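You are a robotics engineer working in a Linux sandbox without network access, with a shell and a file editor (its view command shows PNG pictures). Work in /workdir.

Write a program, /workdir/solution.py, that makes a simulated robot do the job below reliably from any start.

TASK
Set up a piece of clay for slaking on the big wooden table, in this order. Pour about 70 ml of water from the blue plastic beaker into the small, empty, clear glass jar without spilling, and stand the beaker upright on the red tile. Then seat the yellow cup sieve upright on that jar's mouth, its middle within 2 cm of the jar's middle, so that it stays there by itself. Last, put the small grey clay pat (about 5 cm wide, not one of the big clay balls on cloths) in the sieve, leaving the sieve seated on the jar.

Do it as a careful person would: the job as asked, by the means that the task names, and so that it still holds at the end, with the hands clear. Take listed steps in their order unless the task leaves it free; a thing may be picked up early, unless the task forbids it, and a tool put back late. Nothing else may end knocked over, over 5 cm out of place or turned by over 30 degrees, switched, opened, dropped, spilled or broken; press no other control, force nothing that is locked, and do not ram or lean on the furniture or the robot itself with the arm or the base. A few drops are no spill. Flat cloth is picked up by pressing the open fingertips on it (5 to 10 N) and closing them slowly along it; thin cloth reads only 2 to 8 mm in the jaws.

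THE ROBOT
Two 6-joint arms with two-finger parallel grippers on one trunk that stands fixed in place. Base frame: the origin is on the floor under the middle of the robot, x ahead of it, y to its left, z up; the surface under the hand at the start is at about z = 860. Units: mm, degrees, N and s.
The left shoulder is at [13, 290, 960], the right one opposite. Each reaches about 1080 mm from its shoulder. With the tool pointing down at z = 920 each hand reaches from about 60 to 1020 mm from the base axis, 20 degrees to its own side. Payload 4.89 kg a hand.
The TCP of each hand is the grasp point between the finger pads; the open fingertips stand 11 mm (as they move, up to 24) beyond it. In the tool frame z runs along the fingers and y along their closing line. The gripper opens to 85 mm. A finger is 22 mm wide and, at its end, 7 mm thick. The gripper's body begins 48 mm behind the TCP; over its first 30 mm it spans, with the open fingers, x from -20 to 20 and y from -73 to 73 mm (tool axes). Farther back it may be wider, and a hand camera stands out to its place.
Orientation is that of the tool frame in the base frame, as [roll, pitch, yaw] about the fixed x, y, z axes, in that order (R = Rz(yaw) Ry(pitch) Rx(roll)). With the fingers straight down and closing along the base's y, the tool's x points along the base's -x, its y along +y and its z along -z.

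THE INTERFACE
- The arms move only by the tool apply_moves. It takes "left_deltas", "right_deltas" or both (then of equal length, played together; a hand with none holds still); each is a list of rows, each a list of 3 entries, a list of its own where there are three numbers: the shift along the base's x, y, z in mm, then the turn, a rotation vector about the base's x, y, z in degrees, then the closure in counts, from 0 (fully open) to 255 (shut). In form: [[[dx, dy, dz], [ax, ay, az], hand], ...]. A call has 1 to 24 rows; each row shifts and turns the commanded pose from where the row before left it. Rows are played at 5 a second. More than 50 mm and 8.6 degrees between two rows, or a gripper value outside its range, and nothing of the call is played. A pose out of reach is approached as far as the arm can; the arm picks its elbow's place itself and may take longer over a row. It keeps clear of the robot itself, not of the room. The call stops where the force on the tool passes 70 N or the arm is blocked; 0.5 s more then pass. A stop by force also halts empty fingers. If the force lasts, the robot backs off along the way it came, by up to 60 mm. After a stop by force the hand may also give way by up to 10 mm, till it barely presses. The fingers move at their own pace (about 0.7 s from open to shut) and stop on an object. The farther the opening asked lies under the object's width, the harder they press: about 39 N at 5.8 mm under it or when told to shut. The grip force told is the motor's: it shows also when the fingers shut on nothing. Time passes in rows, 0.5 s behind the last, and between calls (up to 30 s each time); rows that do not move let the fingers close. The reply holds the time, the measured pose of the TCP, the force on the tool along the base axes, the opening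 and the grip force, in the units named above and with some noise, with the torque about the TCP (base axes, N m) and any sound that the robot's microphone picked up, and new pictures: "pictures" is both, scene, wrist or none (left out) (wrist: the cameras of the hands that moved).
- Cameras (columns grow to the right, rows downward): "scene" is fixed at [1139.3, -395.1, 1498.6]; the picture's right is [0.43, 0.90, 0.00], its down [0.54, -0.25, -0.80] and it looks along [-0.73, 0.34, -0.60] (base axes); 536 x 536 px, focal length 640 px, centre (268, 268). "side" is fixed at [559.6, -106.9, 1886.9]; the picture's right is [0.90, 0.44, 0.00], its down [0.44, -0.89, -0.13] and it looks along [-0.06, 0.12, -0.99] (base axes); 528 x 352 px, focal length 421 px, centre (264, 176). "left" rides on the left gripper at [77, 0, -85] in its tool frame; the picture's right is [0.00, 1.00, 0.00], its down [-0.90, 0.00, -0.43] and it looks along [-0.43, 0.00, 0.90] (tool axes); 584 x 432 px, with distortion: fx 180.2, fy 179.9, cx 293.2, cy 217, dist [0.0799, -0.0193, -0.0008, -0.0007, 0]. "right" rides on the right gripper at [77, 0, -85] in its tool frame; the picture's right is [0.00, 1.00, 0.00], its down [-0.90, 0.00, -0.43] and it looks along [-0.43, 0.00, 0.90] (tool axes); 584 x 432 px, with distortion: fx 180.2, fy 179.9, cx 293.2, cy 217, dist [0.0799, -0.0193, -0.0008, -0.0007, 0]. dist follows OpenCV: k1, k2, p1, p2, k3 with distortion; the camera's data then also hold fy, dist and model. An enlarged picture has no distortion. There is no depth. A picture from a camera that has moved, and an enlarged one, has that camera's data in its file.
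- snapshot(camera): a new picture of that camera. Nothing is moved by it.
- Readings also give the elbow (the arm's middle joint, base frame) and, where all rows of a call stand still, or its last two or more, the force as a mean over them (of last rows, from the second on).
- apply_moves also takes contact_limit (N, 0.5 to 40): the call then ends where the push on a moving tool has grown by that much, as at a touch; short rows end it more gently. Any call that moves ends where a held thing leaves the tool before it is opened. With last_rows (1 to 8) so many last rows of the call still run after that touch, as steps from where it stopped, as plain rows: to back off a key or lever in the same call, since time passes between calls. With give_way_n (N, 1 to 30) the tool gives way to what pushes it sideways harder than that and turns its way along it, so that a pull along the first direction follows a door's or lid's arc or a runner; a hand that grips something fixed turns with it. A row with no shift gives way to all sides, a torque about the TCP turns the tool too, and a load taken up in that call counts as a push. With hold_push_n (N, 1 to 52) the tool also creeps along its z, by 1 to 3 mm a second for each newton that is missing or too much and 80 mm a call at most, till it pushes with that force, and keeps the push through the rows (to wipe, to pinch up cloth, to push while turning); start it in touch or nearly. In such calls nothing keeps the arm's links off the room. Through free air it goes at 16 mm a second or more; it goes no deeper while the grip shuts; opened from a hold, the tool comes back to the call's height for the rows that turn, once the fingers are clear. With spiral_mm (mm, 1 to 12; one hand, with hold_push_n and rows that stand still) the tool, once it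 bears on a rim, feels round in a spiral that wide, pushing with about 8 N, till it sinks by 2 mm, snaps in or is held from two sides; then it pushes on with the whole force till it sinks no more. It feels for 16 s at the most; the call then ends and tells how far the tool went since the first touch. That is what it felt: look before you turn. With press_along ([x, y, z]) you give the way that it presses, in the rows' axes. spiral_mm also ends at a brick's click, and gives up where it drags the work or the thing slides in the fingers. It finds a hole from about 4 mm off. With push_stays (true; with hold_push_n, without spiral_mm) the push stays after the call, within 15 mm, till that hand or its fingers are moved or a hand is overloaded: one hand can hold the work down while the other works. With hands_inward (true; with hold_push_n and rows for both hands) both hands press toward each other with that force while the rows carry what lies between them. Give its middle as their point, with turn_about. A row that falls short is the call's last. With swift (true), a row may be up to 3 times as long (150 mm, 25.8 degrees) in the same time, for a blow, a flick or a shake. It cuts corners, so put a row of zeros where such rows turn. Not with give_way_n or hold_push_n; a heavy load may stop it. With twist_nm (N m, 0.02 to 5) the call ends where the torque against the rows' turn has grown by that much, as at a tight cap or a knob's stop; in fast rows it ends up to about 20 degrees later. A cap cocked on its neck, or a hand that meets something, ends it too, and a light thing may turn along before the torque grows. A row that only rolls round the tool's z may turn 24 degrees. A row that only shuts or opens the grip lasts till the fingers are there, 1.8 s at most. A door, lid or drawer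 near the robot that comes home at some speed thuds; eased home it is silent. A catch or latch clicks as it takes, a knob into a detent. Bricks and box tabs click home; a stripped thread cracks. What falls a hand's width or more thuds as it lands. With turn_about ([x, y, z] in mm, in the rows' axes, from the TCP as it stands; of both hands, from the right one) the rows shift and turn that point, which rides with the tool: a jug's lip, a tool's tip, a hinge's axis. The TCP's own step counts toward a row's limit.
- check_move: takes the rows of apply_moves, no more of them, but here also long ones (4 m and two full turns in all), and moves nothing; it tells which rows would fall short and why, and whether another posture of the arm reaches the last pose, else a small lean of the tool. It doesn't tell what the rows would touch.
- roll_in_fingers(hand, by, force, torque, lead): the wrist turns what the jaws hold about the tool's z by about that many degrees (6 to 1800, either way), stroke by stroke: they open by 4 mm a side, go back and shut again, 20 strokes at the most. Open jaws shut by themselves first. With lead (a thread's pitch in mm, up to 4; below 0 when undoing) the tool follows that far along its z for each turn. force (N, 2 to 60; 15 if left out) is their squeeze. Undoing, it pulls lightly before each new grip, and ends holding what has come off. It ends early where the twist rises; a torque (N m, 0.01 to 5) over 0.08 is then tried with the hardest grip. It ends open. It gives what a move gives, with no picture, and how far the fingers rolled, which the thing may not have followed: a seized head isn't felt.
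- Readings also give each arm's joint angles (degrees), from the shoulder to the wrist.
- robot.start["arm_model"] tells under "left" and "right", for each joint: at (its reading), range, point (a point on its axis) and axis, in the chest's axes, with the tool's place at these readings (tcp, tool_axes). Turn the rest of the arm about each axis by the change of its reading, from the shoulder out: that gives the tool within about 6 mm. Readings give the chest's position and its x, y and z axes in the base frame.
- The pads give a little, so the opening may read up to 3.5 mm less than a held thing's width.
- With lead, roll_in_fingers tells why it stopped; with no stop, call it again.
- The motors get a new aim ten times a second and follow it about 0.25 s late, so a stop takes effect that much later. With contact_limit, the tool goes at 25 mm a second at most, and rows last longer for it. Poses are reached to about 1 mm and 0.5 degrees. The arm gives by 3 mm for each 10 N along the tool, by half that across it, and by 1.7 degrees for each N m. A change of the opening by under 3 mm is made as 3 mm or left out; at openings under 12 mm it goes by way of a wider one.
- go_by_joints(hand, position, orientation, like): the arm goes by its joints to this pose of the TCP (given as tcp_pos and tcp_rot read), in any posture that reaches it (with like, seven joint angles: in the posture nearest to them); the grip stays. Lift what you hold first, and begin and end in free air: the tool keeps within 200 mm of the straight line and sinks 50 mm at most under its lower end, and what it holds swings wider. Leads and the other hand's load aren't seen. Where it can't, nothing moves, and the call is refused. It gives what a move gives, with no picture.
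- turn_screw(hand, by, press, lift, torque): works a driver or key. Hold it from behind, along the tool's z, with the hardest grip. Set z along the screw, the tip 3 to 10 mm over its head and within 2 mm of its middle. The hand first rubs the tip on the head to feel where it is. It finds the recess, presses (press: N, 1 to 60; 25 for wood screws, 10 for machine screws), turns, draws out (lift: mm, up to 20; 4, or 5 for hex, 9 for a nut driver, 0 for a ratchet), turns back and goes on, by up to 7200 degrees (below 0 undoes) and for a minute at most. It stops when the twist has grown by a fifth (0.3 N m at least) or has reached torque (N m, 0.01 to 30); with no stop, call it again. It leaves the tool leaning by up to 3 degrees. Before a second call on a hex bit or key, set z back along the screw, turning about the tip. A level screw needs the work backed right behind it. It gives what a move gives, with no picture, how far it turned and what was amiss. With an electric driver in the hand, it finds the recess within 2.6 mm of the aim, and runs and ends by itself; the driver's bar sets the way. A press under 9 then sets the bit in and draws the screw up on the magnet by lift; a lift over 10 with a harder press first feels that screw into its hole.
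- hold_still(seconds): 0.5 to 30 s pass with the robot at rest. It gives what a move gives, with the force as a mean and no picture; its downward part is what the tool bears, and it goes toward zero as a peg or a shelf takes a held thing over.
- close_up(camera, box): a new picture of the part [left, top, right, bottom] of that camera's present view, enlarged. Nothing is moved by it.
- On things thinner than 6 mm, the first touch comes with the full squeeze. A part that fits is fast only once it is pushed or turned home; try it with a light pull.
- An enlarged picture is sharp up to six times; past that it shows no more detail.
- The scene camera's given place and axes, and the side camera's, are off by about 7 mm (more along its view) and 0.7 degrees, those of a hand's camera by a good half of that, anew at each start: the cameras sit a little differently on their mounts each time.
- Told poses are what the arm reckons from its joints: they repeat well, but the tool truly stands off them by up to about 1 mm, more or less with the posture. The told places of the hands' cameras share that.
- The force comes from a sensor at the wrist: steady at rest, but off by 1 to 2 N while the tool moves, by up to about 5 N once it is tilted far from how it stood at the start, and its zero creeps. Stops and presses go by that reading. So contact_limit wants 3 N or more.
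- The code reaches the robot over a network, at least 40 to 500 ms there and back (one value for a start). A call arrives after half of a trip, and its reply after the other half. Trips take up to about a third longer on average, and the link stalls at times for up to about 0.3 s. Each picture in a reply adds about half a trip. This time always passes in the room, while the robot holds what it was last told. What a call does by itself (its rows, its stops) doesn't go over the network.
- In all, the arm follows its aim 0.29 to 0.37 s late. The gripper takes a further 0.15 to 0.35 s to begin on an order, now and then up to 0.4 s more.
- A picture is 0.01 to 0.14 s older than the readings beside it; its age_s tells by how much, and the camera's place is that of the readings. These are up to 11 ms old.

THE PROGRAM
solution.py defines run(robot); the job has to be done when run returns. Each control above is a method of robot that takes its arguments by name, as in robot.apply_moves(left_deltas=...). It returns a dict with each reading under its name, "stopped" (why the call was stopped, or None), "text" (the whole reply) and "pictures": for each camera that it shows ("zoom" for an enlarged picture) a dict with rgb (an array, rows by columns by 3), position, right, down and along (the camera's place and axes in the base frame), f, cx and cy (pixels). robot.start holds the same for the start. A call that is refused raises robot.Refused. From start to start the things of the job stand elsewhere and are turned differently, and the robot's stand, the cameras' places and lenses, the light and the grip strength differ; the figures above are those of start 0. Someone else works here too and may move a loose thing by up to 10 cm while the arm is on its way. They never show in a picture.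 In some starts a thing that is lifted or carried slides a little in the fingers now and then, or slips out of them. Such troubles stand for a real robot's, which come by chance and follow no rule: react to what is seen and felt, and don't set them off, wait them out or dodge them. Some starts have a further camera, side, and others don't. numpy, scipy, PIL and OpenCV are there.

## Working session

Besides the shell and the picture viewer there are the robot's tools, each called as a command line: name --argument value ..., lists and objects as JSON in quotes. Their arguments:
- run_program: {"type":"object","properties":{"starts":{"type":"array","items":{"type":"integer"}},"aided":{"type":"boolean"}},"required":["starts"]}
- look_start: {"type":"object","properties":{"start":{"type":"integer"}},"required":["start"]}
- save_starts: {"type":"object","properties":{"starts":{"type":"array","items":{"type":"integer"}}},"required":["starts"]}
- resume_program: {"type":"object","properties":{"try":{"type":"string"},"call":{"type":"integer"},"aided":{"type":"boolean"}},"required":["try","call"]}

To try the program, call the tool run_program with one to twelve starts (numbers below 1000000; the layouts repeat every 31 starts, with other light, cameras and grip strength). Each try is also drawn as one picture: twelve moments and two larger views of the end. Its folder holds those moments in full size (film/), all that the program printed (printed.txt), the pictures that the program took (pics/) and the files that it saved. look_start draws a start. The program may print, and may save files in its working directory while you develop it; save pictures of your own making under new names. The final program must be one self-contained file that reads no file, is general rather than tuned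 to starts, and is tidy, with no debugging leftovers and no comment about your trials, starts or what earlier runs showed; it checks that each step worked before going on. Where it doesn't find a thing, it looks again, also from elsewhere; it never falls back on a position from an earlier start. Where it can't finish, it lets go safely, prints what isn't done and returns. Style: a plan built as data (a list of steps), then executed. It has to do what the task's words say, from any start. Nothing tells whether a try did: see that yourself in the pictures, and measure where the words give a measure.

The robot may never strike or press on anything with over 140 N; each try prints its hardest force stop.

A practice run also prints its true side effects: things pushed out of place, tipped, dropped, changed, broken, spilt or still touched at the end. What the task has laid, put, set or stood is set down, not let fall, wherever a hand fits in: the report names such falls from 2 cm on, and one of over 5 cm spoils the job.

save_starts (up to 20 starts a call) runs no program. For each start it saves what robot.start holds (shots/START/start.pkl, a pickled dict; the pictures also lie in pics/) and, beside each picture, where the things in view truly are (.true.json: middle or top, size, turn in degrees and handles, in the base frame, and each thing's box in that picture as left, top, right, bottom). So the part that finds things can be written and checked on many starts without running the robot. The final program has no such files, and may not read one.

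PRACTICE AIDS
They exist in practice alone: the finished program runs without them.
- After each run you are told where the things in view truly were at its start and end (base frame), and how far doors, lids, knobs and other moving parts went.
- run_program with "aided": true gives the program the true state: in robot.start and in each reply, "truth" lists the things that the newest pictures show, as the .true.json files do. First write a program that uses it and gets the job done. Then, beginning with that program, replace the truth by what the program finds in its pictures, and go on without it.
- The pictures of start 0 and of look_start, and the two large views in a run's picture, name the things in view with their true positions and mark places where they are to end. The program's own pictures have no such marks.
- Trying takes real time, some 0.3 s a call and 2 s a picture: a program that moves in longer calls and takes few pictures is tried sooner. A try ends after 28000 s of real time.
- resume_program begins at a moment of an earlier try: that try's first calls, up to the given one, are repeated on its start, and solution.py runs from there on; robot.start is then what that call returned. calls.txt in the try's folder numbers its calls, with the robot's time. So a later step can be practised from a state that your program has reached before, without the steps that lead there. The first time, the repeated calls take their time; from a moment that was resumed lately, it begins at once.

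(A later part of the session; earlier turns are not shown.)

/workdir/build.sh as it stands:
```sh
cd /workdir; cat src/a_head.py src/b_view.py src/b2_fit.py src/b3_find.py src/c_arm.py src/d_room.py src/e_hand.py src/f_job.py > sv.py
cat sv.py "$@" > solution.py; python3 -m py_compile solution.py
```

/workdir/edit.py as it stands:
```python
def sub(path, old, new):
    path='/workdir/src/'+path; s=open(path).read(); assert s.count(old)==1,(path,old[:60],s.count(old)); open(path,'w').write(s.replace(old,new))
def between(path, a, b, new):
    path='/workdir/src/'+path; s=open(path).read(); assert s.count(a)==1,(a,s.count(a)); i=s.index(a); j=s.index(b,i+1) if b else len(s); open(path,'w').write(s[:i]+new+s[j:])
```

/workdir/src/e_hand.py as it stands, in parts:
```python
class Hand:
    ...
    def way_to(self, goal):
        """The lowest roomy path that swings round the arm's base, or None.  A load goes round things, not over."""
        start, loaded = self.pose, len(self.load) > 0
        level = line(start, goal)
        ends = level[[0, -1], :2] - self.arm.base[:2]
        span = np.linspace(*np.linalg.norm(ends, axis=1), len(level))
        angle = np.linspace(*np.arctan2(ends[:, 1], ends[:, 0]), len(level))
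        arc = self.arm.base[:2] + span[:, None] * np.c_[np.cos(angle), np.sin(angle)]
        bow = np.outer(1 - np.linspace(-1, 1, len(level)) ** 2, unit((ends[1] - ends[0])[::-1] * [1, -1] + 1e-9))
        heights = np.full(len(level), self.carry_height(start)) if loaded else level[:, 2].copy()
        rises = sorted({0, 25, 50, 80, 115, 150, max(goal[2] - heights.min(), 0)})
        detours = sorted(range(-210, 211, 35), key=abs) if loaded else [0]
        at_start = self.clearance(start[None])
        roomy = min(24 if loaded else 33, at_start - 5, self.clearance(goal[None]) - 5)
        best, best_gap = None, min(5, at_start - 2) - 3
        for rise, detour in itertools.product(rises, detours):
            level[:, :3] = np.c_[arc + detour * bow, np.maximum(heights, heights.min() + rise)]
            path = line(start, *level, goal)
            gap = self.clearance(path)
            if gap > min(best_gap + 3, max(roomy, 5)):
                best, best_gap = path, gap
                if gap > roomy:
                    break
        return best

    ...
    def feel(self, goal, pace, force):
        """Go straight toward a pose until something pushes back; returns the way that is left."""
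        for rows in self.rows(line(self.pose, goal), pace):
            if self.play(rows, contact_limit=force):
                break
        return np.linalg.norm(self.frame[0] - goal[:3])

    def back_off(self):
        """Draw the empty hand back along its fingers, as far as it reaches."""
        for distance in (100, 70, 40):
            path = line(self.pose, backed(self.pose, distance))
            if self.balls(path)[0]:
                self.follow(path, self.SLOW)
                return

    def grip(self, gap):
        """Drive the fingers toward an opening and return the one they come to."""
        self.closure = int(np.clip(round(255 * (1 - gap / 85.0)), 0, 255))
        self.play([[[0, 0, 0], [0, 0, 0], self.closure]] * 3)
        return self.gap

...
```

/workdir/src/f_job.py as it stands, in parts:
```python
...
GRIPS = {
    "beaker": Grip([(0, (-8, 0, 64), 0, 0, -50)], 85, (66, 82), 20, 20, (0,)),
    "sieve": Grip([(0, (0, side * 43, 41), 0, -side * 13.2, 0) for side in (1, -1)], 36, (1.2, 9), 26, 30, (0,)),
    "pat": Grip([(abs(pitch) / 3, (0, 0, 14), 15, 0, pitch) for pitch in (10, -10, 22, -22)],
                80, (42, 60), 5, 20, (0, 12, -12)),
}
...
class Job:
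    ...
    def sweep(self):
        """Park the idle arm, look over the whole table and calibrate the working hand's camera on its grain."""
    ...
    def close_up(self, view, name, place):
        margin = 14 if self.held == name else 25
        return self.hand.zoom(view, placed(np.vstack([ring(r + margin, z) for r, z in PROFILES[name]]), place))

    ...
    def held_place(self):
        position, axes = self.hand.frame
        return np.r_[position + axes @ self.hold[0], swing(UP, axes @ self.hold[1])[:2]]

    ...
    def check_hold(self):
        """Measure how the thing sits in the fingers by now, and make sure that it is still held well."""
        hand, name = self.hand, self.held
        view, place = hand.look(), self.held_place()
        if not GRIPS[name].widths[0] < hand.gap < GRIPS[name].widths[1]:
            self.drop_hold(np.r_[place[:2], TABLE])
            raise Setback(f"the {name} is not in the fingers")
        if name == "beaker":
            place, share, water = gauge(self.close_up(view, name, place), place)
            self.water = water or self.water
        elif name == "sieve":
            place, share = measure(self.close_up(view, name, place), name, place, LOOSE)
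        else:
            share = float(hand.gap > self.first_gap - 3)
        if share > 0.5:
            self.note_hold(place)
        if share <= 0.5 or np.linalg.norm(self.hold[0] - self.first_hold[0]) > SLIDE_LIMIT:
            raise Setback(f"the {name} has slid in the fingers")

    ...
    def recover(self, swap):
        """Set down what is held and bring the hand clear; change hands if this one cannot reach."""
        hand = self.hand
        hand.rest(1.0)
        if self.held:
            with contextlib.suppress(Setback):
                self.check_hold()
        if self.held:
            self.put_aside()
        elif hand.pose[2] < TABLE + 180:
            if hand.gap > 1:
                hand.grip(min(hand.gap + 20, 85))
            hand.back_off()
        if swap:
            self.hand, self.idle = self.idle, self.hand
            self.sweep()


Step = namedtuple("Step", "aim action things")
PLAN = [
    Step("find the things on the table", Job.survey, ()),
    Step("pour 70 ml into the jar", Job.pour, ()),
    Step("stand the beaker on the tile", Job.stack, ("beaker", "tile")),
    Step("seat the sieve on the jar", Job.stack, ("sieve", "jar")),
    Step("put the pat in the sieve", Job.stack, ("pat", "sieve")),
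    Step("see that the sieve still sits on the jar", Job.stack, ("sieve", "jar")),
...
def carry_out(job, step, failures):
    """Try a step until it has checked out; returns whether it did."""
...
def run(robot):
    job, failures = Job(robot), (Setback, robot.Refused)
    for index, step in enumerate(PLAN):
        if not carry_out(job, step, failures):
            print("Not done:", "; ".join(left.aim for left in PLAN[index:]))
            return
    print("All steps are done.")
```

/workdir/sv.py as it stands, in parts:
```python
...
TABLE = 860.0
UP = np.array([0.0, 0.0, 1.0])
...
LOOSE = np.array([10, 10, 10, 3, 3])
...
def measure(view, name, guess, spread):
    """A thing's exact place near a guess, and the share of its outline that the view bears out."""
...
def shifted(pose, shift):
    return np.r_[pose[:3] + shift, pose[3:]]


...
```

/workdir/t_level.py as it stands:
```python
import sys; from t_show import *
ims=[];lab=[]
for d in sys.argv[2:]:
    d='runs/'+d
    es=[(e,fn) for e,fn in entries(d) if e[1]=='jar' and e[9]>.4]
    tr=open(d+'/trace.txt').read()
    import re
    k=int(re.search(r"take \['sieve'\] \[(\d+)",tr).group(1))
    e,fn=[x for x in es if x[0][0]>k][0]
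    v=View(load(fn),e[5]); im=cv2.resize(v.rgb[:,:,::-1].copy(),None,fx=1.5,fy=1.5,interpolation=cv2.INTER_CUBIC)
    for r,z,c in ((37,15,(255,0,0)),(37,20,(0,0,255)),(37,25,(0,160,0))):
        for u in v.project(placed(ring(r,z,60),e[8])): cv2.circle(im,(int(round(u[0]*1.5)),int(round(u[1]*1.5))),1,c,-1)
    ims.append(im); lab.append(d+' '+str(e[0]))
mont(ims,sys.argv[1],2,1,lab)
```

```bash
cd /workdir; python3 - <<'E'
from edit import sub,between
f='f_job.py'
sub(f,'''            place, share = measure(self.close_up(view, name, place), name, place, LOOSE)
        else:''','''            view = self.close_up(view, name, place)
            fits = [measure(view, name, shifted(place, -slide * UP), LOOSE) for slide in (0, GRIPS[name].sag / 2)]
            place, share = max(fits, key=lambda fit: fit[1])
        else:''')
sub(f,'''            self.hand, self.idle = self.idle, self.hand
            self.sweep()
''','''            self.hand, self.idle = self.idle, self.hand
            self.sweep()

    def let_go(self):
        """Lower whatever is still held straight down until it bears, open the fingers and draw back."""
        if self.held:
            hand = self.hand
            hand.feel(shifted(hand.pose, (TABLE - 5 - self.held_place()[2]) * UP), hand.GENTLE, 4)
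            hand.grip(min(hand.gap + GRIPS[self.held].release, 85))
            hand.back_off()
''')
sub(f,'''(Setback, robot.Refused)
''','''(Setback, robot.Refused, ValueError)
''')
sub(f,'''        if not carry_out(job, step, failures):
''','''        if not carry_out(job, step, failures):
            with contextlib.suppress(*failures):
                job.let_go()
''')
f='e_hand.py'
sub(f,'''        rises = sorted({0, 25, 50, 80, 115, 150, max(goal[2] - heights.min(), 0)})
''','''        higher_end = max(max(goal[2], start[2] * loaded) - heights.min(), 0)
        rises = [0] * (higher_end > 5) + [higher_end + more for more in (0, 25, 50, 80, 115, 150)]
''')
E
sed -n 74,100p src/e_hand.py
```

```text
                   gaps_between(np.hstack([upper, fore, front]), other).min() - 20)

    def way_to(self, goal):
        """The lowest roomy path that swings round the arm's base, or None.  A load goes round things, not over."""
        start, loaded = self.pose, len(self.load) > 0
        level = line(start, goal)
        ends = level[[0, -1], :2] - self.arm.base[:2]
        span = np.linspace(*np.linalg.norm(ends, axis=1), len(level))
        angle = np.linspace(*np.arctan2(ends[:, 1], ends[:, 0]), len(level))
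        arc = self.arm.base[:2] + span[:, None] * np.c_[np.cos(angle), np.sin(angle)]
        bow = np.outer(1 - np.linspace(-1, 1, len(level)) ** 2, unit((ends[1] - ends[0])[::-1] * [1, -1] + 1e-9))
        heights = np.full(len(level), self.carry_height(start)) if loaded else level[:, 2].copy()
        higher_end = max(max(goal[2], start[2] * loaded) - heights.min(), 0)
        rises = [0] * (higher_end > 5) + [higher_end + more for more in (0, 25, 50, 80, 115, 150)]
        detours = sorted(range(-210, 211, 35), key=abs) if loaded else [0]
        at_start = self.clearance(start[None])
        roomy = min(24 if loaded else 33, at_start - 5, self.clearance(goal[None]) - 5)
        best, best_gap = None, min(5, at_start - 2) - 3
        for rise, detour in itertools.product(rises, detours):
            level[:, :3] = np.c_[arc + detour * bow, np.maximum(heights, heights.min() + rise)]
            path = line(start, *level, goal)
            gap = self.clearance(path)
            if gap > min(best_gap + 3, max(roomy, 5)):
                best, best_gap = path, gap
                if gap > roomy:
                    break
        return best
```

```bash
cd /workdir; python3 - <<'E'
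from edit import sub,between
f='e_hand.py'
between(f,'        higher_end = max(max','        detours =','''        high = max(start[2], goal[2]) - heights.min()
        rises = [rise for rise in sorted({0, 25, 50, 80, 115, 150, high}) if not (loaded and 0 < rise < high)]
''')
E
sh build.sh src/x_dev.py; (python3 t_plan.py $(seq 0 15) > v/p1.txt 2>&1 &) ; timeout 570 python3 t_plan.py $(seq 16 30) > v/p2.txt 2>&1; cat v/p1.txt v/p2.txt | cut -c1-260
```

```text
0  14s rows 542 . . j0.7 j0.6 !About 70 ml have gone into the jar.! . . t0.0 . . j0.4 . . s0.5 !All steps are done.!
1  15s rows 569 . . j0.7 j0.6 !About 70 ml have gone into the jar.! . . t0.0 . . j0.4 . [160 z127/127 t-0 g31] s0.5 !All steps are done.!
2  16s rows 530 . . j0.7 j0.6 !About 70 ml have gone into the jar.! . . t0.0 . . j0.4 . [160 z127/127 t15 g31] s0.5 !All steps are done.!
3  15s rows 565 . . j0.7 j0.6 !About 70 ml have gone into the jar.! . . t0.0 . . j0.4 . [160 z127/127 t-0 g31] s0.5 !All steps are done.!
4  15s rows 589 . . j0.7 j0.6 !About 70 ml have gone into the jar.! . . t0.0 . . j0.4 . [160 z127/127 t0 g31] s0.5 !All steps are done.!
5  15s rows 577 . . j0.7 j0.6 !About 70 ml have gone into the jar.! . . t0.0 . . j0.4 . . s0.5 !All steps are done.!
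6  15s rows 584 . . j0.7 j0.6 !About 70 ml have gone into the jar.! . . t0.0 . . j0.4 . . s0.5 !All steps are done.!
7  15s rows 547 . . j0.7 j0.6 !About 70 ml have gone into the jar.! . . t0.0 . . j0.4 . [158 z127/127 t60 g31] s0.5 !All steps are done.!
8  15s rows 575 . . j0.7 j0.6 !About 70 ml have gone into the jar.! . [255 z47/47 t-0 g27] t0.0 . . j0.4 . [160 z127/127 t0 g31] s0.5 !All steps are done.!
9  15s rows 531 . . j0.7 j0.6 !About 70 ml have gone into the jar.! . . t0.0 . . j0.4 . [158 z127/127 t60 g31] s0.5 !All steps are done.!
10  14s rows 562 . . j0.7 j0.6 !About 70 ml have gone into the jar.! . . t0.0 [316 z47/47 t-30 g27] . j0.4 . [160 z127/127 t-0 g31] s0.5 !All steps are done.!
11  14s rows 649 . . j0.7 j0.6 !About 70 ml have gone into the jar.! . . t0.0 . . j0.4 !put the pat in the sieve: the right arm has no room for the move! . [189 z127/127 t0 g31] s0.6 !All steps are done.!
12  15s rows 563 . . j0.7 j0.6 !About 70 ml have gone into the jar.! . . t0.0 . . j0.4 . . s0.5 !All steps are done.!
13  15s rows 590 . . j0.7 j0.6 !About 70 ml have gone into the jar.! . . t0.0 . . j0.4 . . s0.5 !All steps are done.!
14  15s rows 591 . [212 z47/47 t10 g27] j0.7 j0.6 !About 70 ml have gone into the jar.! . . t0.0 . . j0.4 . . s0.5 !All steps are done.!
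16  15s rows 614 . . j0.7 j0.6 !About 70 ml have gone into the jar.! . . t0.0 . . j0.4 . [160 z127/127 t0 g31] s0.5 !All steps are done.!
17  15s rows 558 . . j0.7 j0.6 !About 70 ml have gone into the jar.! . . t0.0 . . j0.4 . [160 z127/127 t-0 g31] s0.5 !All steps are done.!
18  15s rows 585 . . j0.7 j0.6 !About 70 ml have gone into the jar.! . . t0.0 . . j0.4 . [160 z127/127 t0 g31] s0.5 !All steps are done.!
19  15s rows 564 . . j0.7 j0.6 !About 70 ml have gone into the jar.! . . t0.0 . . j0.4 . . s0.5 !All steps are done.!
20  15s rows 569 . . j0.7 j0.6 !About 70 ml have gone into the jar.! . . t0.0 . . j0.4 . [160 z127/127 t-0 g31] s0.5 !All steps are done.!
21  15s rows 568 . . j0.7 j0.6 !About 70 ml have gone into the jar.! . . t0.0 . . j0.4 . . s0.5 !All steps are done.!
22  15s rows 571 . . j0.7 j0.6 !About 70 ml have gone into the jar.! . . t0.0 [509 z47/47 t-0 g26] . j0.4 . [160 z127/127 t-0 g31] s0.5 !All steps are done.!
23  16s rows 573 . . j0.7 j0.6 !About 70 ml have gone into the jar.! . . t0.0 . . j0.4 . [160 z127/127 t0 g31] s0.5 !All steps are done.!
24  16s rows 562 . . j0.7 j0.6 !About 70 ml have gone into the jar.! . . t0.0 [390 z47/47 t-0 g27] . j0.4 . [160 z127/127 t-0 g31] s0.5 !All steps are done.!
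25  15s rows 535 . . j0.7 j0.6 !About 70 ml have gone into the jar.! . . t0.0 . . j0.4 . [160 z127/127 t15 g31] s0.5 !All steps are done.!
26  14s rows 605 . . j0.7 j0.6 !About 70 ml have gone into the jar.! . . t0.0 . . j0.4 . [160 z127/127 t0 g31] s0.5 !All steps are done.!
27  14s rows 545 . . j0.7 j0.6 !About 70 ml have gone into the jar.! . . t0.0 . . j0.4 . [159 z127/127 t30 g31] s0.5 !All steps are done.!
28  14s rows 569 . . j0.7 j0.6 !About 70 ml have gone into the jar.! . . t0.0 . . j0.4 . [160 z127/127 t0 g31] s0.5 !All steps are done.!
29  15s rows 598 . . j0.7 j0.6 !About 70 ml have gone into the jar.! . . t0.0 . . j0.4 . . s0.5 !All steps are done.!
30  14s rows 565 . . j0.7 j0.6 !About 70 ml have gone into the jar.! . . t0.0 [442 z47/47 t0 g26] . j0.4 . [159 z127/127 t30 g31] s0.5 !All steps are done.!
```

run_program --starts '[15,16,17,18,19,20,21,23]' --aided true

```text
start 15: the program ran to its end; ended at 331 s after 213 calls; force stops 0; side effects: none; picture: runs/015_start15/film.png
truly, at the start (base frame, mm): empty casting beaker middle [684.0, -41.0, 910.0], turned -119.0 degrees; slip jar middle [806.0, -15.0, 889.0], turned 180.0 degrees; glazed tile middle [279.0, -135.0, 864.0], turned 124.0 degrees; cup sieve middle [450.0, 200.0, 883.0], turned 180.0 degrees; clay pat middle [546.0, 37.0, 874.0], turned -138.0 degrees; clay ball middle [561.0, -414.0, 958.0]; window side turntable plate middle [578.0, -394.0, 911.0], turned to 0.0 degrees (shut 0.0, open 360.0); calico cloth middle [569.0, -410.0, 921.0], its own corners [[753.0, -359.0, 911.0], [518.0, -231.0, 915.0], [406.0, -452.0, 882.0], [622.0, -566.0, 876.0]], 100% lying open; window side turntable middle [578.0, -394.0, 879.0], turned 180.0 degrees
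truly, at the end (base frame, mm): empty casting beaker middle [279.0, -135.0, 919.0], turned -150.0 degrees; slip jar middle [806.0, -15.0, 889.0], turned -180.0 degrees; glazed tile middle [279.0, -135.0, 864.0], turned 124.0 degrees; cup sieve middle [807.0, -17.0, 941.0], turned -8.0 degrees; clay pat middle [808.0, -24.0, 936.0], turned 115.0 degrees; clay ball middle [561.0, -414.0, 958.0]; calico cloth middle [569.0, -410.0, 921.0], its own corners [[753.0, -359.0, 911.0], [518.0, -231.0, 915.0], [406.0, -452.0, 882.0], [622.0, -566.0, 876.0]], 100% lying open; window side turntable plate middle [578.0, -394.0, 911.0], turned to 0.0 degrees (shut 0.0, open 360.0)
truly, parts that move: window side turntable plate turns from 0 (shut) to 360 (open) degrees: 0 at the start, 0 to 0 on the way, 0 at the end
[80] About 68 ml have gone into the jar.
[179] Could not yet put the pat in the sieve: the pat does not rest on the sieve
[184] Could not yet put the pat in the sieve: the right arm has no room for the move
[213] All steps are done.
[213] real 1303 cpu 35

start 16: the program ran to its end; ended at 292 s after 216 calls; force stops 0; side effects: none; picture: runs/015_start16/film.png
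truly, at the start (base frame, mm): empty casting beaker middle [313.0, -196.0, 910.0], turned 157.0 degrees; slip jar middle [806.0, -115.0, 889.0], turned 180.0 degrees; glazed tile middle [278.0, 145.0, 864.0], turned 82.0 degrees; cup sieve middle [450.0, 100.0, 883.0], turned 180.0 degrees; clay pat middle [425.0, -31.0, 874.0], turned -61.0 degrees; clay ball middle [561.0, -514.0, 958.0]; window side turntable plate middle [578.0, -494.0, 911.0], turned to 0.0 degrees (shut 0.0, open 360.0); calico cloth middle [569.0, -510.0, 921.0], its own corners [[753.0, -459.0, 911.0], [518.0, -331.0, 915.0], [406.0, -552.0, 882.0], [622.0, -666.0, 876.0]], 100% lying open; window side turntable middle [578.0, -494.0, 879.0], turned 180.0 degrees
truly, at the end (base frame, mm): empty casting beaker middle [279.0, 146.0, 919.0], turned 147.0 degrees; slip jar middle [806.0, -115.0, 889.0], turned 180.0 degrees; glazed tile middle [278.0, 145.0, 864.0], turned 82.0 degrees; cup sieve middle [804.0, -113.0, 941.0], turned -90.0 degrees; clay pat middle [799.0, -116.0, 936.0], turned -118.0 degrees; bisque bowl middle [350.0, 650.0, 891.0], turned 160.0 degrees; paint palette middle [370.0, 500.0, 867.0], turned -156.0 degrees; paint brush middle [370.0, 760.0, 864.0], turned -171.0 degrees; underglaze pen middle [370.0, 785.0, 864.0], turned 179.0 degrees
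truly, parts that move: window side turntable plate turns from 0 (shut) to 360 (open) degrees: 0 at the start, 0 to 0 on the way, 0 at the end
[80] About 66 ml have gone into the jar.
[124] Could not yet seat the sieve on the jar: the sieve has slid in the fingers
[216] All steps are done.
[216] real 1235 cpu 35

start 17: the program ran to its end; ended at 337 s after 235 calls; force stops 0; side effects: none; picture: runs/015_start17/film.png
truly, at the start (base frame, mm): empty casting beaker middle [561.0, -176.0, 910.0], turned -8.0 degrees; slip jar middle [806.0, -65.0, 889.0], turned 180.0 degrees; glazed tile middle [234.0, -188.0, 864.0], turned 144.0 degrees; cup sieve middle [450.0, 150.0, 883.0], turned 180.0 degrees; clay pat middle [568.0, 206.0, 874.0], turned 156.0 degrees; clay ball middle [561.0, -464.0, 958.0]; window side turntable plate middle [578.0, -444.0, 911.0], turned to 0.0 degrees (shut 0.0, open 360.0); calico cloth middle [569.0, -460.0, 921.0], its own corners [[753.0, -409.0, 911.0], [518.0, -281.0, 915.0], [406.0, -502.0, 882.0], [622.0, -616.0, 876.0]], 100% lying open; window side turntable middle [578.0, -444.0, 879.0], turned 180.0 degrees; paint palette middle [370.0, 550.0, 867.0], turned -156.0 degrees
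truly, at the end (base frame, mm): empty casting beaker middle [234.0, -188.0, 919.0], turned 18.0 degrees; slip jar middle [806.0, -65.0, 889.0], turned 180.0 degrees; glazed tile middle [234.0, -188.0, 864.0], turned 144.0 degrees; cup sieve middle [805.0, -67.0, 941.0], turned -122.0 degrees; clay pat middle [804.0, -70.0, 936.0], turned 138.0 degrees; bisque bowl middle [350.0, 700.0, 891.0], turned 160.0 degrees; paint palette middle [370.0, 550.0, 867.0], turned -156.0 degrees; paint brush middle [370.0, 810.0, 864.0], turned -171.0 degrees; underglaze pen middle [370.0, 835.0, 864.0], turned 179.0 degrees
truly, parts that move: window side turntable plate turns from 0 (shut) to 360 (open) degrees: 0 at the start, 0 to 0 on the way, 0 at the end
[81] About 69 ml have gone into the jar.
[160] Could not yet put the pat in the sieve: stopped in row 7 (right hand): the held thing left the tool; the commanded pose is now the measured one
[188] Could not yet put the pat in the sieve: stopped in row 5 (right hand): the held thing left the tool; the commanded pose is now the measured one
[235] All steps are done.
[235] real 1331 cpu 35

start 18: the program ran to its end; ended at 291 s after 201 calls; force stops 0; side effects: none; picture: runs/015_start18/film.png
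truly, at the start (base frame, mm): empty casting beaker middle [531.0, -81.0, 910.0], turned 94.0 degrees; slip jar middle [806.0, -115.0, 889.0], turned 180.0 degrees; glazed tile middle [326.0, 60.0, 864.0], turned 25.0 degrees; cup sieve middle [450.0, 100.0, 883.0], turned 180.0 degrees; clay pat middle [578.0, 15.0, 874.0], turned -117.0 degrees; paint palette middle [370.0, 500.0, 867.0], turned -156.0 degrees
truly, at the end (base frame, mm): empty casting beaker middle [325.0, 59.0, 919.0], turned -150.0 degrees; slip jar middle [805.0, -115.0, 889.0], turned -180.0 degrees; glazed tile middle [326.0, 60.0, 864.0], turned 25.0 degrees; cup sieve middle [805.0, -116.0, 941.0], turned -68.0 degrees; clay pat middle [808.0, -109.0, 936.0], turned -123.0 degrees; bisque bowl middle [350.0, 650.0, 891.0], turned 160.0 degrees; paint palette middle [370.0, 500.0, 867.0], turned -156.0 degrees; paint brush middle [370.0, 760.0, 864.0], turned -171.0 degrees; underglaze pen middle [370.0, 785.0, 864.0], turned 179.0 degrees
truly, parts that move: window side turntable plate turns from 0 (shut) to 360 (open) degrees: 0 at the start, 0 to 0 on the way, 0 at the end
[81] About 63 ml have gone into the jar.
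[149] MOVED pat [578.  15. 860.   0.] -> [533.  76. 860.   0.] tcp [588.4, 14.7, 932.8]
[201] All steps are done.
[201] real 1195 cpu 32

start 19: the program ran to its end; ended at 262 s after 186 calls; force stops 0; side effects: none; picture: runs/015_start19/film.png
truly, at the start (base frame, mm): empty casting beaker middle [620.0, -133.0, 910.0], turned 15.0 degrees; slip jar middle [806.0, -115.0, 889.0], turned 180.0 degrees; glazed tile middle [476.0, -94.0, 864.0], turned -47.0 degrees; cup sieve middle [450.0, 100.0, 883.0], turned 180.0 degrees; clay pat middle [658.0, 199.0, 874.0], turned -79.0 degrees; clay ball middle [561.0, -514.0, 958.0]; window side turntable plate middle [578.0, -494.0, 911.0], turned to 0.0 degrees (shut 0.0, open 360.0); calico cloth middle [569.0, -510.0, 921.0], its own corners [[753.0, -459.0, 911.0], [518.0, -331.0, 915.0], [406.0, -552.0, 882.0], [622.0, -666.0, 876.0]], 100% lying open; window side turntable middle [578.0, -494.0, 879.0], turned 180.0 degrees; paint palette middle [370.0, 500.0, 867.0], turned -156.0 degrees
truly, at the end (base frame, mm): empty casting beaker middle [476.0, -94.0, 919.0], turned -1.0 degrees; slip jar middle [806.0, -115.0, 889.0], turned 180.0 degrees; glazed tile middle [476.0, -94.0, 864.0], turned -47.0 degrees; cup sieve middle [805.0, -116.0, 941.0], turned 95.0 degrees; clay pat middle [808.0, -120.0, 936.0], turned 120.0 degrees; bisque bowl middle [350.0, 650.0, 891.0], turned 160.0 degrees; paint palette middle [370.0, 500.0, 867.0], turned -156.0 degrees; paint brush middle [370.0, 760.0, 864.0], turned -171.0 degrees; underglaze pen middle [370.0, 785.0, 864.0], turned 179.0 degrees
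truly, parts that move: window side turntable plate turns from 0 (shut) to 360 (open) degrees: 0 at the start, 0 to 0 on the way, 0 at the end
[80] About 70 ml have gone into the jar.
[186] All steps are done.
[186] real 1073 cpu 29

start 20: the program ran to its end; ended at 331 s after 219 calls; force stops 0; side effects: none; picture: runs/015_start20/film.png
truly, at the start (base frame, mm): empty casting beaker middle [473.0, -65.0, 910.0], turned 63.0 degrees; slip jar middle [806.0, -165.0, 889.0], turned 180.0 degrees; glazed tile middle [240.0, 65.0, 864.0], turned 150.0 degrees; cup sieve middle [450.0, 50.0, 883.0], turned 180.0 degrees; clay pat middle [640.0, -144.0, 874.0], turned 98.0 degrees; clay ball middle [561.0, -564.0, 958.0]; window side turntable plate middle [578.0, -544.0, 911.0], turned to 0.0 degrees (shut 0.0, open 360.0); calico cloth middle [570.0, -560.0, 921.0], its own corners [[753.0, -509.0, 911.0], [518.0, -381.0, 915.0], [406.0, -602.0, 882.0], [622.0, -716.0, 876.0]], 100% lying open; window side turntable middle [578.0, -544.0, 879.0], turned -180.0 degrees; paint palette middle [370.0, 450.0, 867.0], turned -156.0 degrees
truly, at the end (base frame, mm): empty casting beaker middle [240.0, 65.0, 919.0], turned 90.0 degrees; slip jar middle [806.0, -165.0, 889.0], turned -180.0 degrees; glazed tile middle [240.0, 65.0, 864.0], turned 150.0 degrees; cup sieve middle [804.0, -166.0, 941.0], turned 139.0 degrees; clay pat middle [801.0, -162.0, 936.0], turned 72.0 degrees; bisque bowl middle [350.0, 600.0, 891.0], turned 160.0 degrees; paint brush middle [370.0, 710.0, 864.0], turned -171.0 degrees; underglaze pen middle [370.0, 735.0, 864.0], turned 179.0 degrees; paint palette middle [370.0, 450.0, 867.0], turned -156.0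 degrees
truly, parts that move: window side turntable plate turns from 0 (shut) to 360 (open) degrees: 0 at the start, 0 to 0 on the way, 0 at the end
[81] About 90 ml have gone into the jar.
[121] Could not yet seat the sieve on the jar: stopped in row 10 (right hand): the held thing left the tool; the commanded pose is now the measured one
[219] All steps are done.
[219] real 1389 cpu 36

start 21: the program ran to its end; ended at 318 s after 205 calls; force stops 0; side effects: none; picture: runs/015_start21/film.png
truly, at the start (base frame, mm): empty casting beaker middle [566.0, -63.0, 910.0], turned -127.0 degrees; slip jar middle [806.0, -115.0, 889.0], turned 180.0 degrees; glazed tile middle [254.0, -199.0, 864.0], turned -91.0 degrees; cup sieve middle [450.0, 100.0, 883.0], turned 180.0 degrees; clay pat middle [717.0, 163.0, 874.0], turned -134.0 degrees; clay ball middle [561.0, -514.0, 958.0]; window side turntable plate middle [578.0, -494.0, 911.0], turned to 0.0 degrees (shut 0.0, open 360.0); calico cloth middle [569.0, -510.0, 921.0], its own corners [[753.0, -459.0, 911.0], [518.0, -331.0, 915.0], [406.0, -552.0, 882.0], [622.0, -666.0, 876.0]], 100% lying open; window side turntable middle [578.0, -494.0, 879.0], turned 180.0 degrees
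truly, at the end (base frame, mm): empty casting beaker middle [253.0, -200.0, 919.0], turned -37.0 degrees; slip jar middle [805.0, -115.0, 889.0], turned 180.0 degrees; glazed tile middle [254.0, -199.0, 864.0], turned -91.0 degrees; cup sieve middle [804.0, -116.0, 941.0], turned 22.0 degrees; clay pat middle [802.0, -120.0, 936.0], turned -113.0 degrees; bisque bowl middle [350.0, 650.0, 891.0], turned 160.0 degrees; paint palette middle [370.0, 500.0, 867.0], turned -156.0 degrees; paint brush middle [370.0, 760.0, 864.0], turned -171.0 degrees; underglaze pen middle [370.0, 785.0, 864.0], turned 179.0 degrees
truly, parts that move: window side turntable plate turns from 0 (shut) to 360 (open) degrees: 0 at the start, 0 to 0 on the way, 0 at the end
[81] About 69 ml have gone into the jar.
[110] MOVED sieve [450. 100. 860.   0.] -> [423.   6. 860.   0.] tcp [503.3, 85.5, 944.8]
[205] All steps are done.
[205] real 1319 cpu 37

start 23: the program ran to its end; ended at 266 s after 186 calls; force stops 0; side effects: none; picture: runs/015_start23/film.png
truly, at the start (base frame, mm): empty casting beaker middle [268.0, -115.0, 910.0], turned -41.0 degrees; slip jar middle [806.0, -115.0, 889.0], turned 180.0 degrees; glazed tile middle [494.0, -32.0, 864.0], turned -92.0 degrees; cup sieve middle [450.0, 100.0, 883.0], turned 180.0 degrees; clay pat middle [613.0, -191.0, 874.0], turned 117.0 degrees; clay ball middle [561.0, -514.0, 958.0]
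truly, at the end (base frame, mm): empty casting beaker middle [495.0, -32.0, 919.0], turned 94.0 degrees; slip jar middle [806.0, -115.0, 889.0], turned 180.0 degrees; glazed tile middle [494.0, -32.0, 864.0], turned -92.0 degrees; cup sieve middle [806.0, -115.0, 941.0], turned 173.0 degrees; clay pat middle [801.0, -116.0, 936.0], turned 69.0 degrees; bisque bowl middle [350.0, 650.0, 891.0], turned 160.0 degrees; paint palette middle [370.0, 500.0, 867.0], turned -156.0 degrees
truly, parts that move: window side turntable plate turns from 0 (shut) to 360 (open) degrees: 0 at the start, 0 to 0 on the way, 0 at the end
[81] About 68 ml have gone into the jar.
[186] All steps are done.
[186] real 1147 cpu 31
```

```bash
cd /workdir; for d in runs/015_start*; do echo $d $(grep -E "GAUGE|tip_out" $d/trace.txt | sed -E 's/.*water ([^ ]+) .*/\1/; s/.*tip_out \[([^]]*)\].*/|keep \1|/') PAT $(grep "pat share" $d/trace.txt | awk '{print $3}'); done; sed -n '/take ..beaker/,/take ..sieve/p' runs/015_start20/trace.txt | cut -c1-220; sed -n '/take ..pat/,$p' runs/015_start15/trace.txt | cut -c1-200
```

```text
runs/015_start15 112.4 |keep 42.4| 112.5 113.4 None 44.2 43.0 38.6 38.4 PAT 0.53 0.49 0.69
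runs/015_start16 106.8 |keep 36.8| 106.9 106.6 None 41.0 39.9 47.8 42.4 PAT 0.86
runs/015_start17 118.3 |keep 48.3| 118.2 118.7 None 49.4 48.8 46.4 45.5 PAT 0.78
runs/015_start18 110.6 |keep 40.6| 108.8 109.2 None 47.5 46.7 47.9 45.0 PAT 0.97
runs/015_start19 99.7 |keep 29.7| 99.5 99.2 None 30.2 30.1 28.6 31.3 PAT 0.82
runs/015_start20 118.8 |keep 48.8| 117.7 117.3 None 28.8 27.6 28.5 24.5 PAT 0.96
runs/015_start21 115.1 |keep 45.1| 112.6 113.7 None 46.5 45.2 42.0 40.1 PAT 0.76
runs/015_start23 120.8 |keep 50.8| 120.9 120.9 None 52.7 52.0 50.5 51.3 PAT 0.99
 > take ['beaker'] [36 t61 real 159]
   choose right (165, (0, (-8, 0, 64), 0, 0, -50)) gap 38 [554. -87. 988. 165.  -0. -50.]
   grip 85.0 -> 85.0 0.0 [0.9 1.9 0.6]
   [41 t68] beaker stand share 0.94 at [472.4 -65.1 860.    0.   -0. ] guess-off [ 0.  0. -0.] ERR [-0.6 -0.1  0. ] tilt 0.0
   [45 t72] beaker stand share 0.98 at [472.7 -65.6 860.    0.   -0. ] guess-off [-0.  0.  0.] ERR [-0.3 -0.6  0. ] tilt 0.0
   feel left 1.2 force [1.3 1.5 0.4] pose [480.2 -68.7 923.4 164.7   0.1 -50. ]
   grip 0.0 -> 75.2 33.8 [1.3 1.3 0.4]
   [52 t82] GAUGE [472.  -66.5 882.5  -0.   -0.4] share 1.00 water 118.8 moved-in-hand [-0.9 -1.1 -0.2 -0.  -0.4] truth [472. -66. 882.   0.]
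 > tip_out [48.8] [52 t82 real 227]
 > find ['jar'] [52 t82 real 227]
   choose right 360.0 gap 36 [615. -54. 946. 360.  -0. -50.]
   [52] carry 136 mm, median foot 22 max 22, turn 195, gap 36
   [57 t95] GAUGE [623.6 -53.8 881.9  -0.2   0.2] share 1.00 water 117.7 moved-in-hand [ 0.6 -0.2 -0.3  0.   0. ] truth [623. -54. 882.   0.]
   [60 t97] jar stand share 0.76 at [ 806.4 -164.7  860.     0.     0. ] guess-off [-1.  0.  0.] ERR [ 0.4  0.3 -0. ] tilt 0.0
   choose right (320, 0) gap 41 [714. -89. 946. 320.  -0. -51.]
   [60] carry 134 mm, median foot 22 max 22, turn -40, gap 36
   [64 t102] GAUGE [720.6 -94.1 882.6   0.9   1.3] share 1.00 water 117.3 moved-in-hand [-1.2  0.5  0.6  0.8  1.5] truth [721. -95. 882.   2.]
 > check_place ['jar'] [64 t102 real 316]
   shown [0.68]
   [67 t104] jar stand share 0.63 at [ 805.5 -164.4  860.    -0.     0. ] guess-off [-0. -0.  0.] ERR [-0.5  0.6 -0. ] tilt 0.0
   [71 t109] GAUGE [ 731.5 -101.7  927.7   31.8   37.4] share 0.97 water None moved-in-hand [-0.6  0.6 -0.6  0.   0. ] truth [ 759. -126.  894.   53.]
 > check_place ['jar'] [71 t109 real 372]
   shown [0.58]
   [74 t111] jar stand share 0.60 at [ 806.2 -164.7  860.    -0.     0. ] guess-off [-1.  0.  0.] ERR [ 0.2  0.3 -0. ] tilt 0.0
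   [81 t124] GAUGE [718.4 -91.7 882.3   2.3   3.1] share 1.00 water 28.8 moved-in-hand [-4.3  3.7  0.3  2.5  3.2] truth [720. -94. 879.   4.]
!!! About 90 ml have gone into the jar.
 > rests_on ['beaker', 'tile'] [81 t124 real 590]
 < rests_on False
 > take ['beaker'] [81 t124 real 590]
   [84 t126] GAUGE [718.4 -91.8 882.1   2.2   3.1] share 1.00 water 27.6 moved-in-hand [ 0.  -0.1 -0.1 -0.  -0. ] truth [720. -94. 879.   4.]
 > find ['tile'] [84 t126 real 601]
   choose right 225.0 gap 31 [430. -46. 946. 225.   1. -56.]
   [84] carry 345 mm, median foot 47 max 47, turn -95, gap 28
   [88 t135] GAUGE [425.3 -53.  881.7  -0.6  -0.4] share 1.00 water 28.5 moved-in-hand [ 0.8  0.2  0.2 -0.3 -0.3] truth [425. -52. 881.   1.]
   [91 t136] tile stand share 0.75 at [238.7  65.2 860.    0.    0. ] guess-off [ 1. -1.  0.] ERR [-1.3  0.2  0. ] tilt 0.0
 > set_down ['tile'] [91 t136 real 650]
   choose right (195, 0) gap 37 [247.  67. 955. 195.  -0. -56.]
   [91] carry 232 mm, median foot 32 max 32, turn -30, gap 31
   [95 t143] GAUGE [240.1  64.7 893.1  -0.   -0.2] share 0.91 water 24.5 moved-in-hand [ 0.1  0.3  1.  -0.  -0.1] truth [240.  65. 892.   0.]
 > check_place ['tile'] [95 t143 real 677]
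   shown [0.]
   feel left 0.5 force [ 0.7  1.3 -0.7] pose [247.5  66.5 936.7 195.3  -0.5 -56.1]
   [98] stopped: stopped in row 8 (right hand): the force on the tool changed by as much as was asked; the  [247.2, 66.5, 932.7]
   feel left 7.3 force [0.7 1.2 0.5] pose [247.2  66.5 932.7 195.4  -0.4 -56.1]
   grip 85.0 -> 85.0 0.0 [0.6 1.  0.4]
 > rests_on ['beaker', 'tile'] [100 t155 real 719]
   choose right 195 gap 117 [ 274.   73. 1189.  195.    0.    0.]
   [104 t160] beaker stand share 1.00 at [239.6  63.9 869.   -0.    0. ] guess-off [0. 0. 0.] ERR [-0.4 -1.1 -0. ] tilt 0.0
 < rests_on True
 > rests_on ['sieve', 'jar'] [104 t160 real 739]
 < rests_on False
 > take ['sieve'] [104 t160 real 739]
 > take ['pat'] [143 t218 real 935]
   choose right (165, (3.3333333333333335, (0, 0, 14), 15, 0, -10)) gap 34 [567.  32. 987. 165.   0. -10.]
   grip 80.0 -> 80.4 0.1 [ 0.4 -0.1  0.4]
   [148 t226] pat stand share 0.82 at [548.4  36.4 860.   -0.    0. ] guess-off [-0.  0. -0.] ERR [ 2.4 -0.6  0. ] tilt 0.0
   [152 t230] pat stand share 0.81 at [547.5  37.2 860.   -0.   -0. ] guess-off [ 1. -1. -0.] ERR [1.5 0.2 0. ] tilt 0.0
   feel left 0.5 force [ 0.1 -0.3  0.2] pose [550.   36.3 889.2 165.    0.1  -9.8]
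   grip 0.0 -> 52.1 42.8 [0.3 0.  0.4]
 > find ['sieve'] [158 t240 real 1006]
   choose right 59.99999999999999 gap 37 [ 676.  -16. 1001.   60.   -0.  -10.]
   [158] carry 229 mm, median foot 22 max 112, turn -105, gap 37
   [165 t252] sieve stand share 0.96 at [806.  -16.1 918.    0.    0. ] guess-off [ 0. -0. -0.] ERR [ 0.  -0.1  0. ] tilt 0.0
 > set_down ['sieve'] [165 t252 real 1054]
   choose right (60, 0) gap 105 [ 805.  -19. 1016.   60.   -0.  -10.]
   [165] carry 143 mm, median foot 127 max 127, turn 0, gap 31
 > check_place ['sieve'] [168 t258 real 1073]
   shown [0.46]
   [171 t259] sieve stand share 0.63 at [806.5 -16.2 918.    0.    0. ] guess-off [-0. -0.  0.] ERR [ 0.5 -0.2 -0. ] tilt 0.0
   feel left 0.7 force [-0.3  0.1 -0.3] pose [804.6 -19.  977.7  59.9   0.3  -9.8]
   grip 57.1 -> 56.9 0.5 [0.1 0.4 3. ]
 > rests_on ['pat', 'sieve'] [175 t271 real 1121]
   choose right 60 gap 135 [ 720.   -7. 1144.   60.    0.    0.]
   [179 t274] sieve stand share 1.00 at [807.2 -16.6 918.    0.    0. ] guess-off [-1.  0.  0.] ERR [ 0.2  0.4 -0. ] tilt 0.0
   pat share 0.53
 < rests_on False
!!! Could not yet put the pat in the sieve: the pat does not rest on the sieve
 > recover [] [179 t274 real 1137]
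 > rests_on ['pat', 'sieve'] [180 t277 real 1143]
   choose right 60 gap 135 [ 720.   -7. 1144.   60.    0.    0.]
   [184 t280] sieve stand share 1.00 at [807.1 -16.5 918.    0.    0. ] guess-off [ 0. -0. -0.] ERR [ 0.1  0.5 -0. ] tilt 0.0
   pat share 0.49
 < rests_on False
 > take ['pat'] [184 t280 real 1158]
!!! Could not yet put the pat in the sieve: the right arm has no room for the move
 > recover [] [184 t280 real 1158]
 > sweep [] [185 t283 real 1164]
   mount [ 2.11 -1.91 -4.36 -0.27  0.42 -0.25] 2229
 > rests_on ['pat', 'sieve'] [201 t312 real 1236]
   choose left 180 gap 152 [ 784.  -16. 1186.  180.    0.   15.]
   [205 t320] sieve stand share 1.00 at [807.1 -16.9 918.    0.    0. ] guess-off [-0.  0.  0.] ERR [ 0.1  0.1 -0. ] tilt 0.0
   pat share 0.69
 < rests_on True
 > rests_on ['sieve', 'jar'] [205 t320 real 1263]
   choose left 180 gap 151 [ 783.  -16. 1186.  180.    0.   15.]
   [209 t324] sieve stand share 1.00 at [807.2 -16.7 918.    0.    0. ] guess-off [-1.  1.  0.] ERR [ 0.2  0.3 -0. ] tilt 0.0
 < rests_on True
 > rests_on ['beaker', 'tile'] [209 t324 real 1280]
   choose left 180 gap 94 [ 315. -135. 1189.  180.    0.    0.]
   [213 t330] beaker stand share 0.99 at [ 280.2 -135.4  869.     0.     0. ] guess-off [-0.  1.  0.] ERR [ 1.2 -0.4 -0. ] tilt 0.0
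 < rests_on True
!!! All steps are done.
!!! real 1303 cpu 35
```

```bash
cd /workdir; python3 t_level.py v/m.png 015_start20 015_start18 015_start19 015_start16
```

```text
(no output)
```

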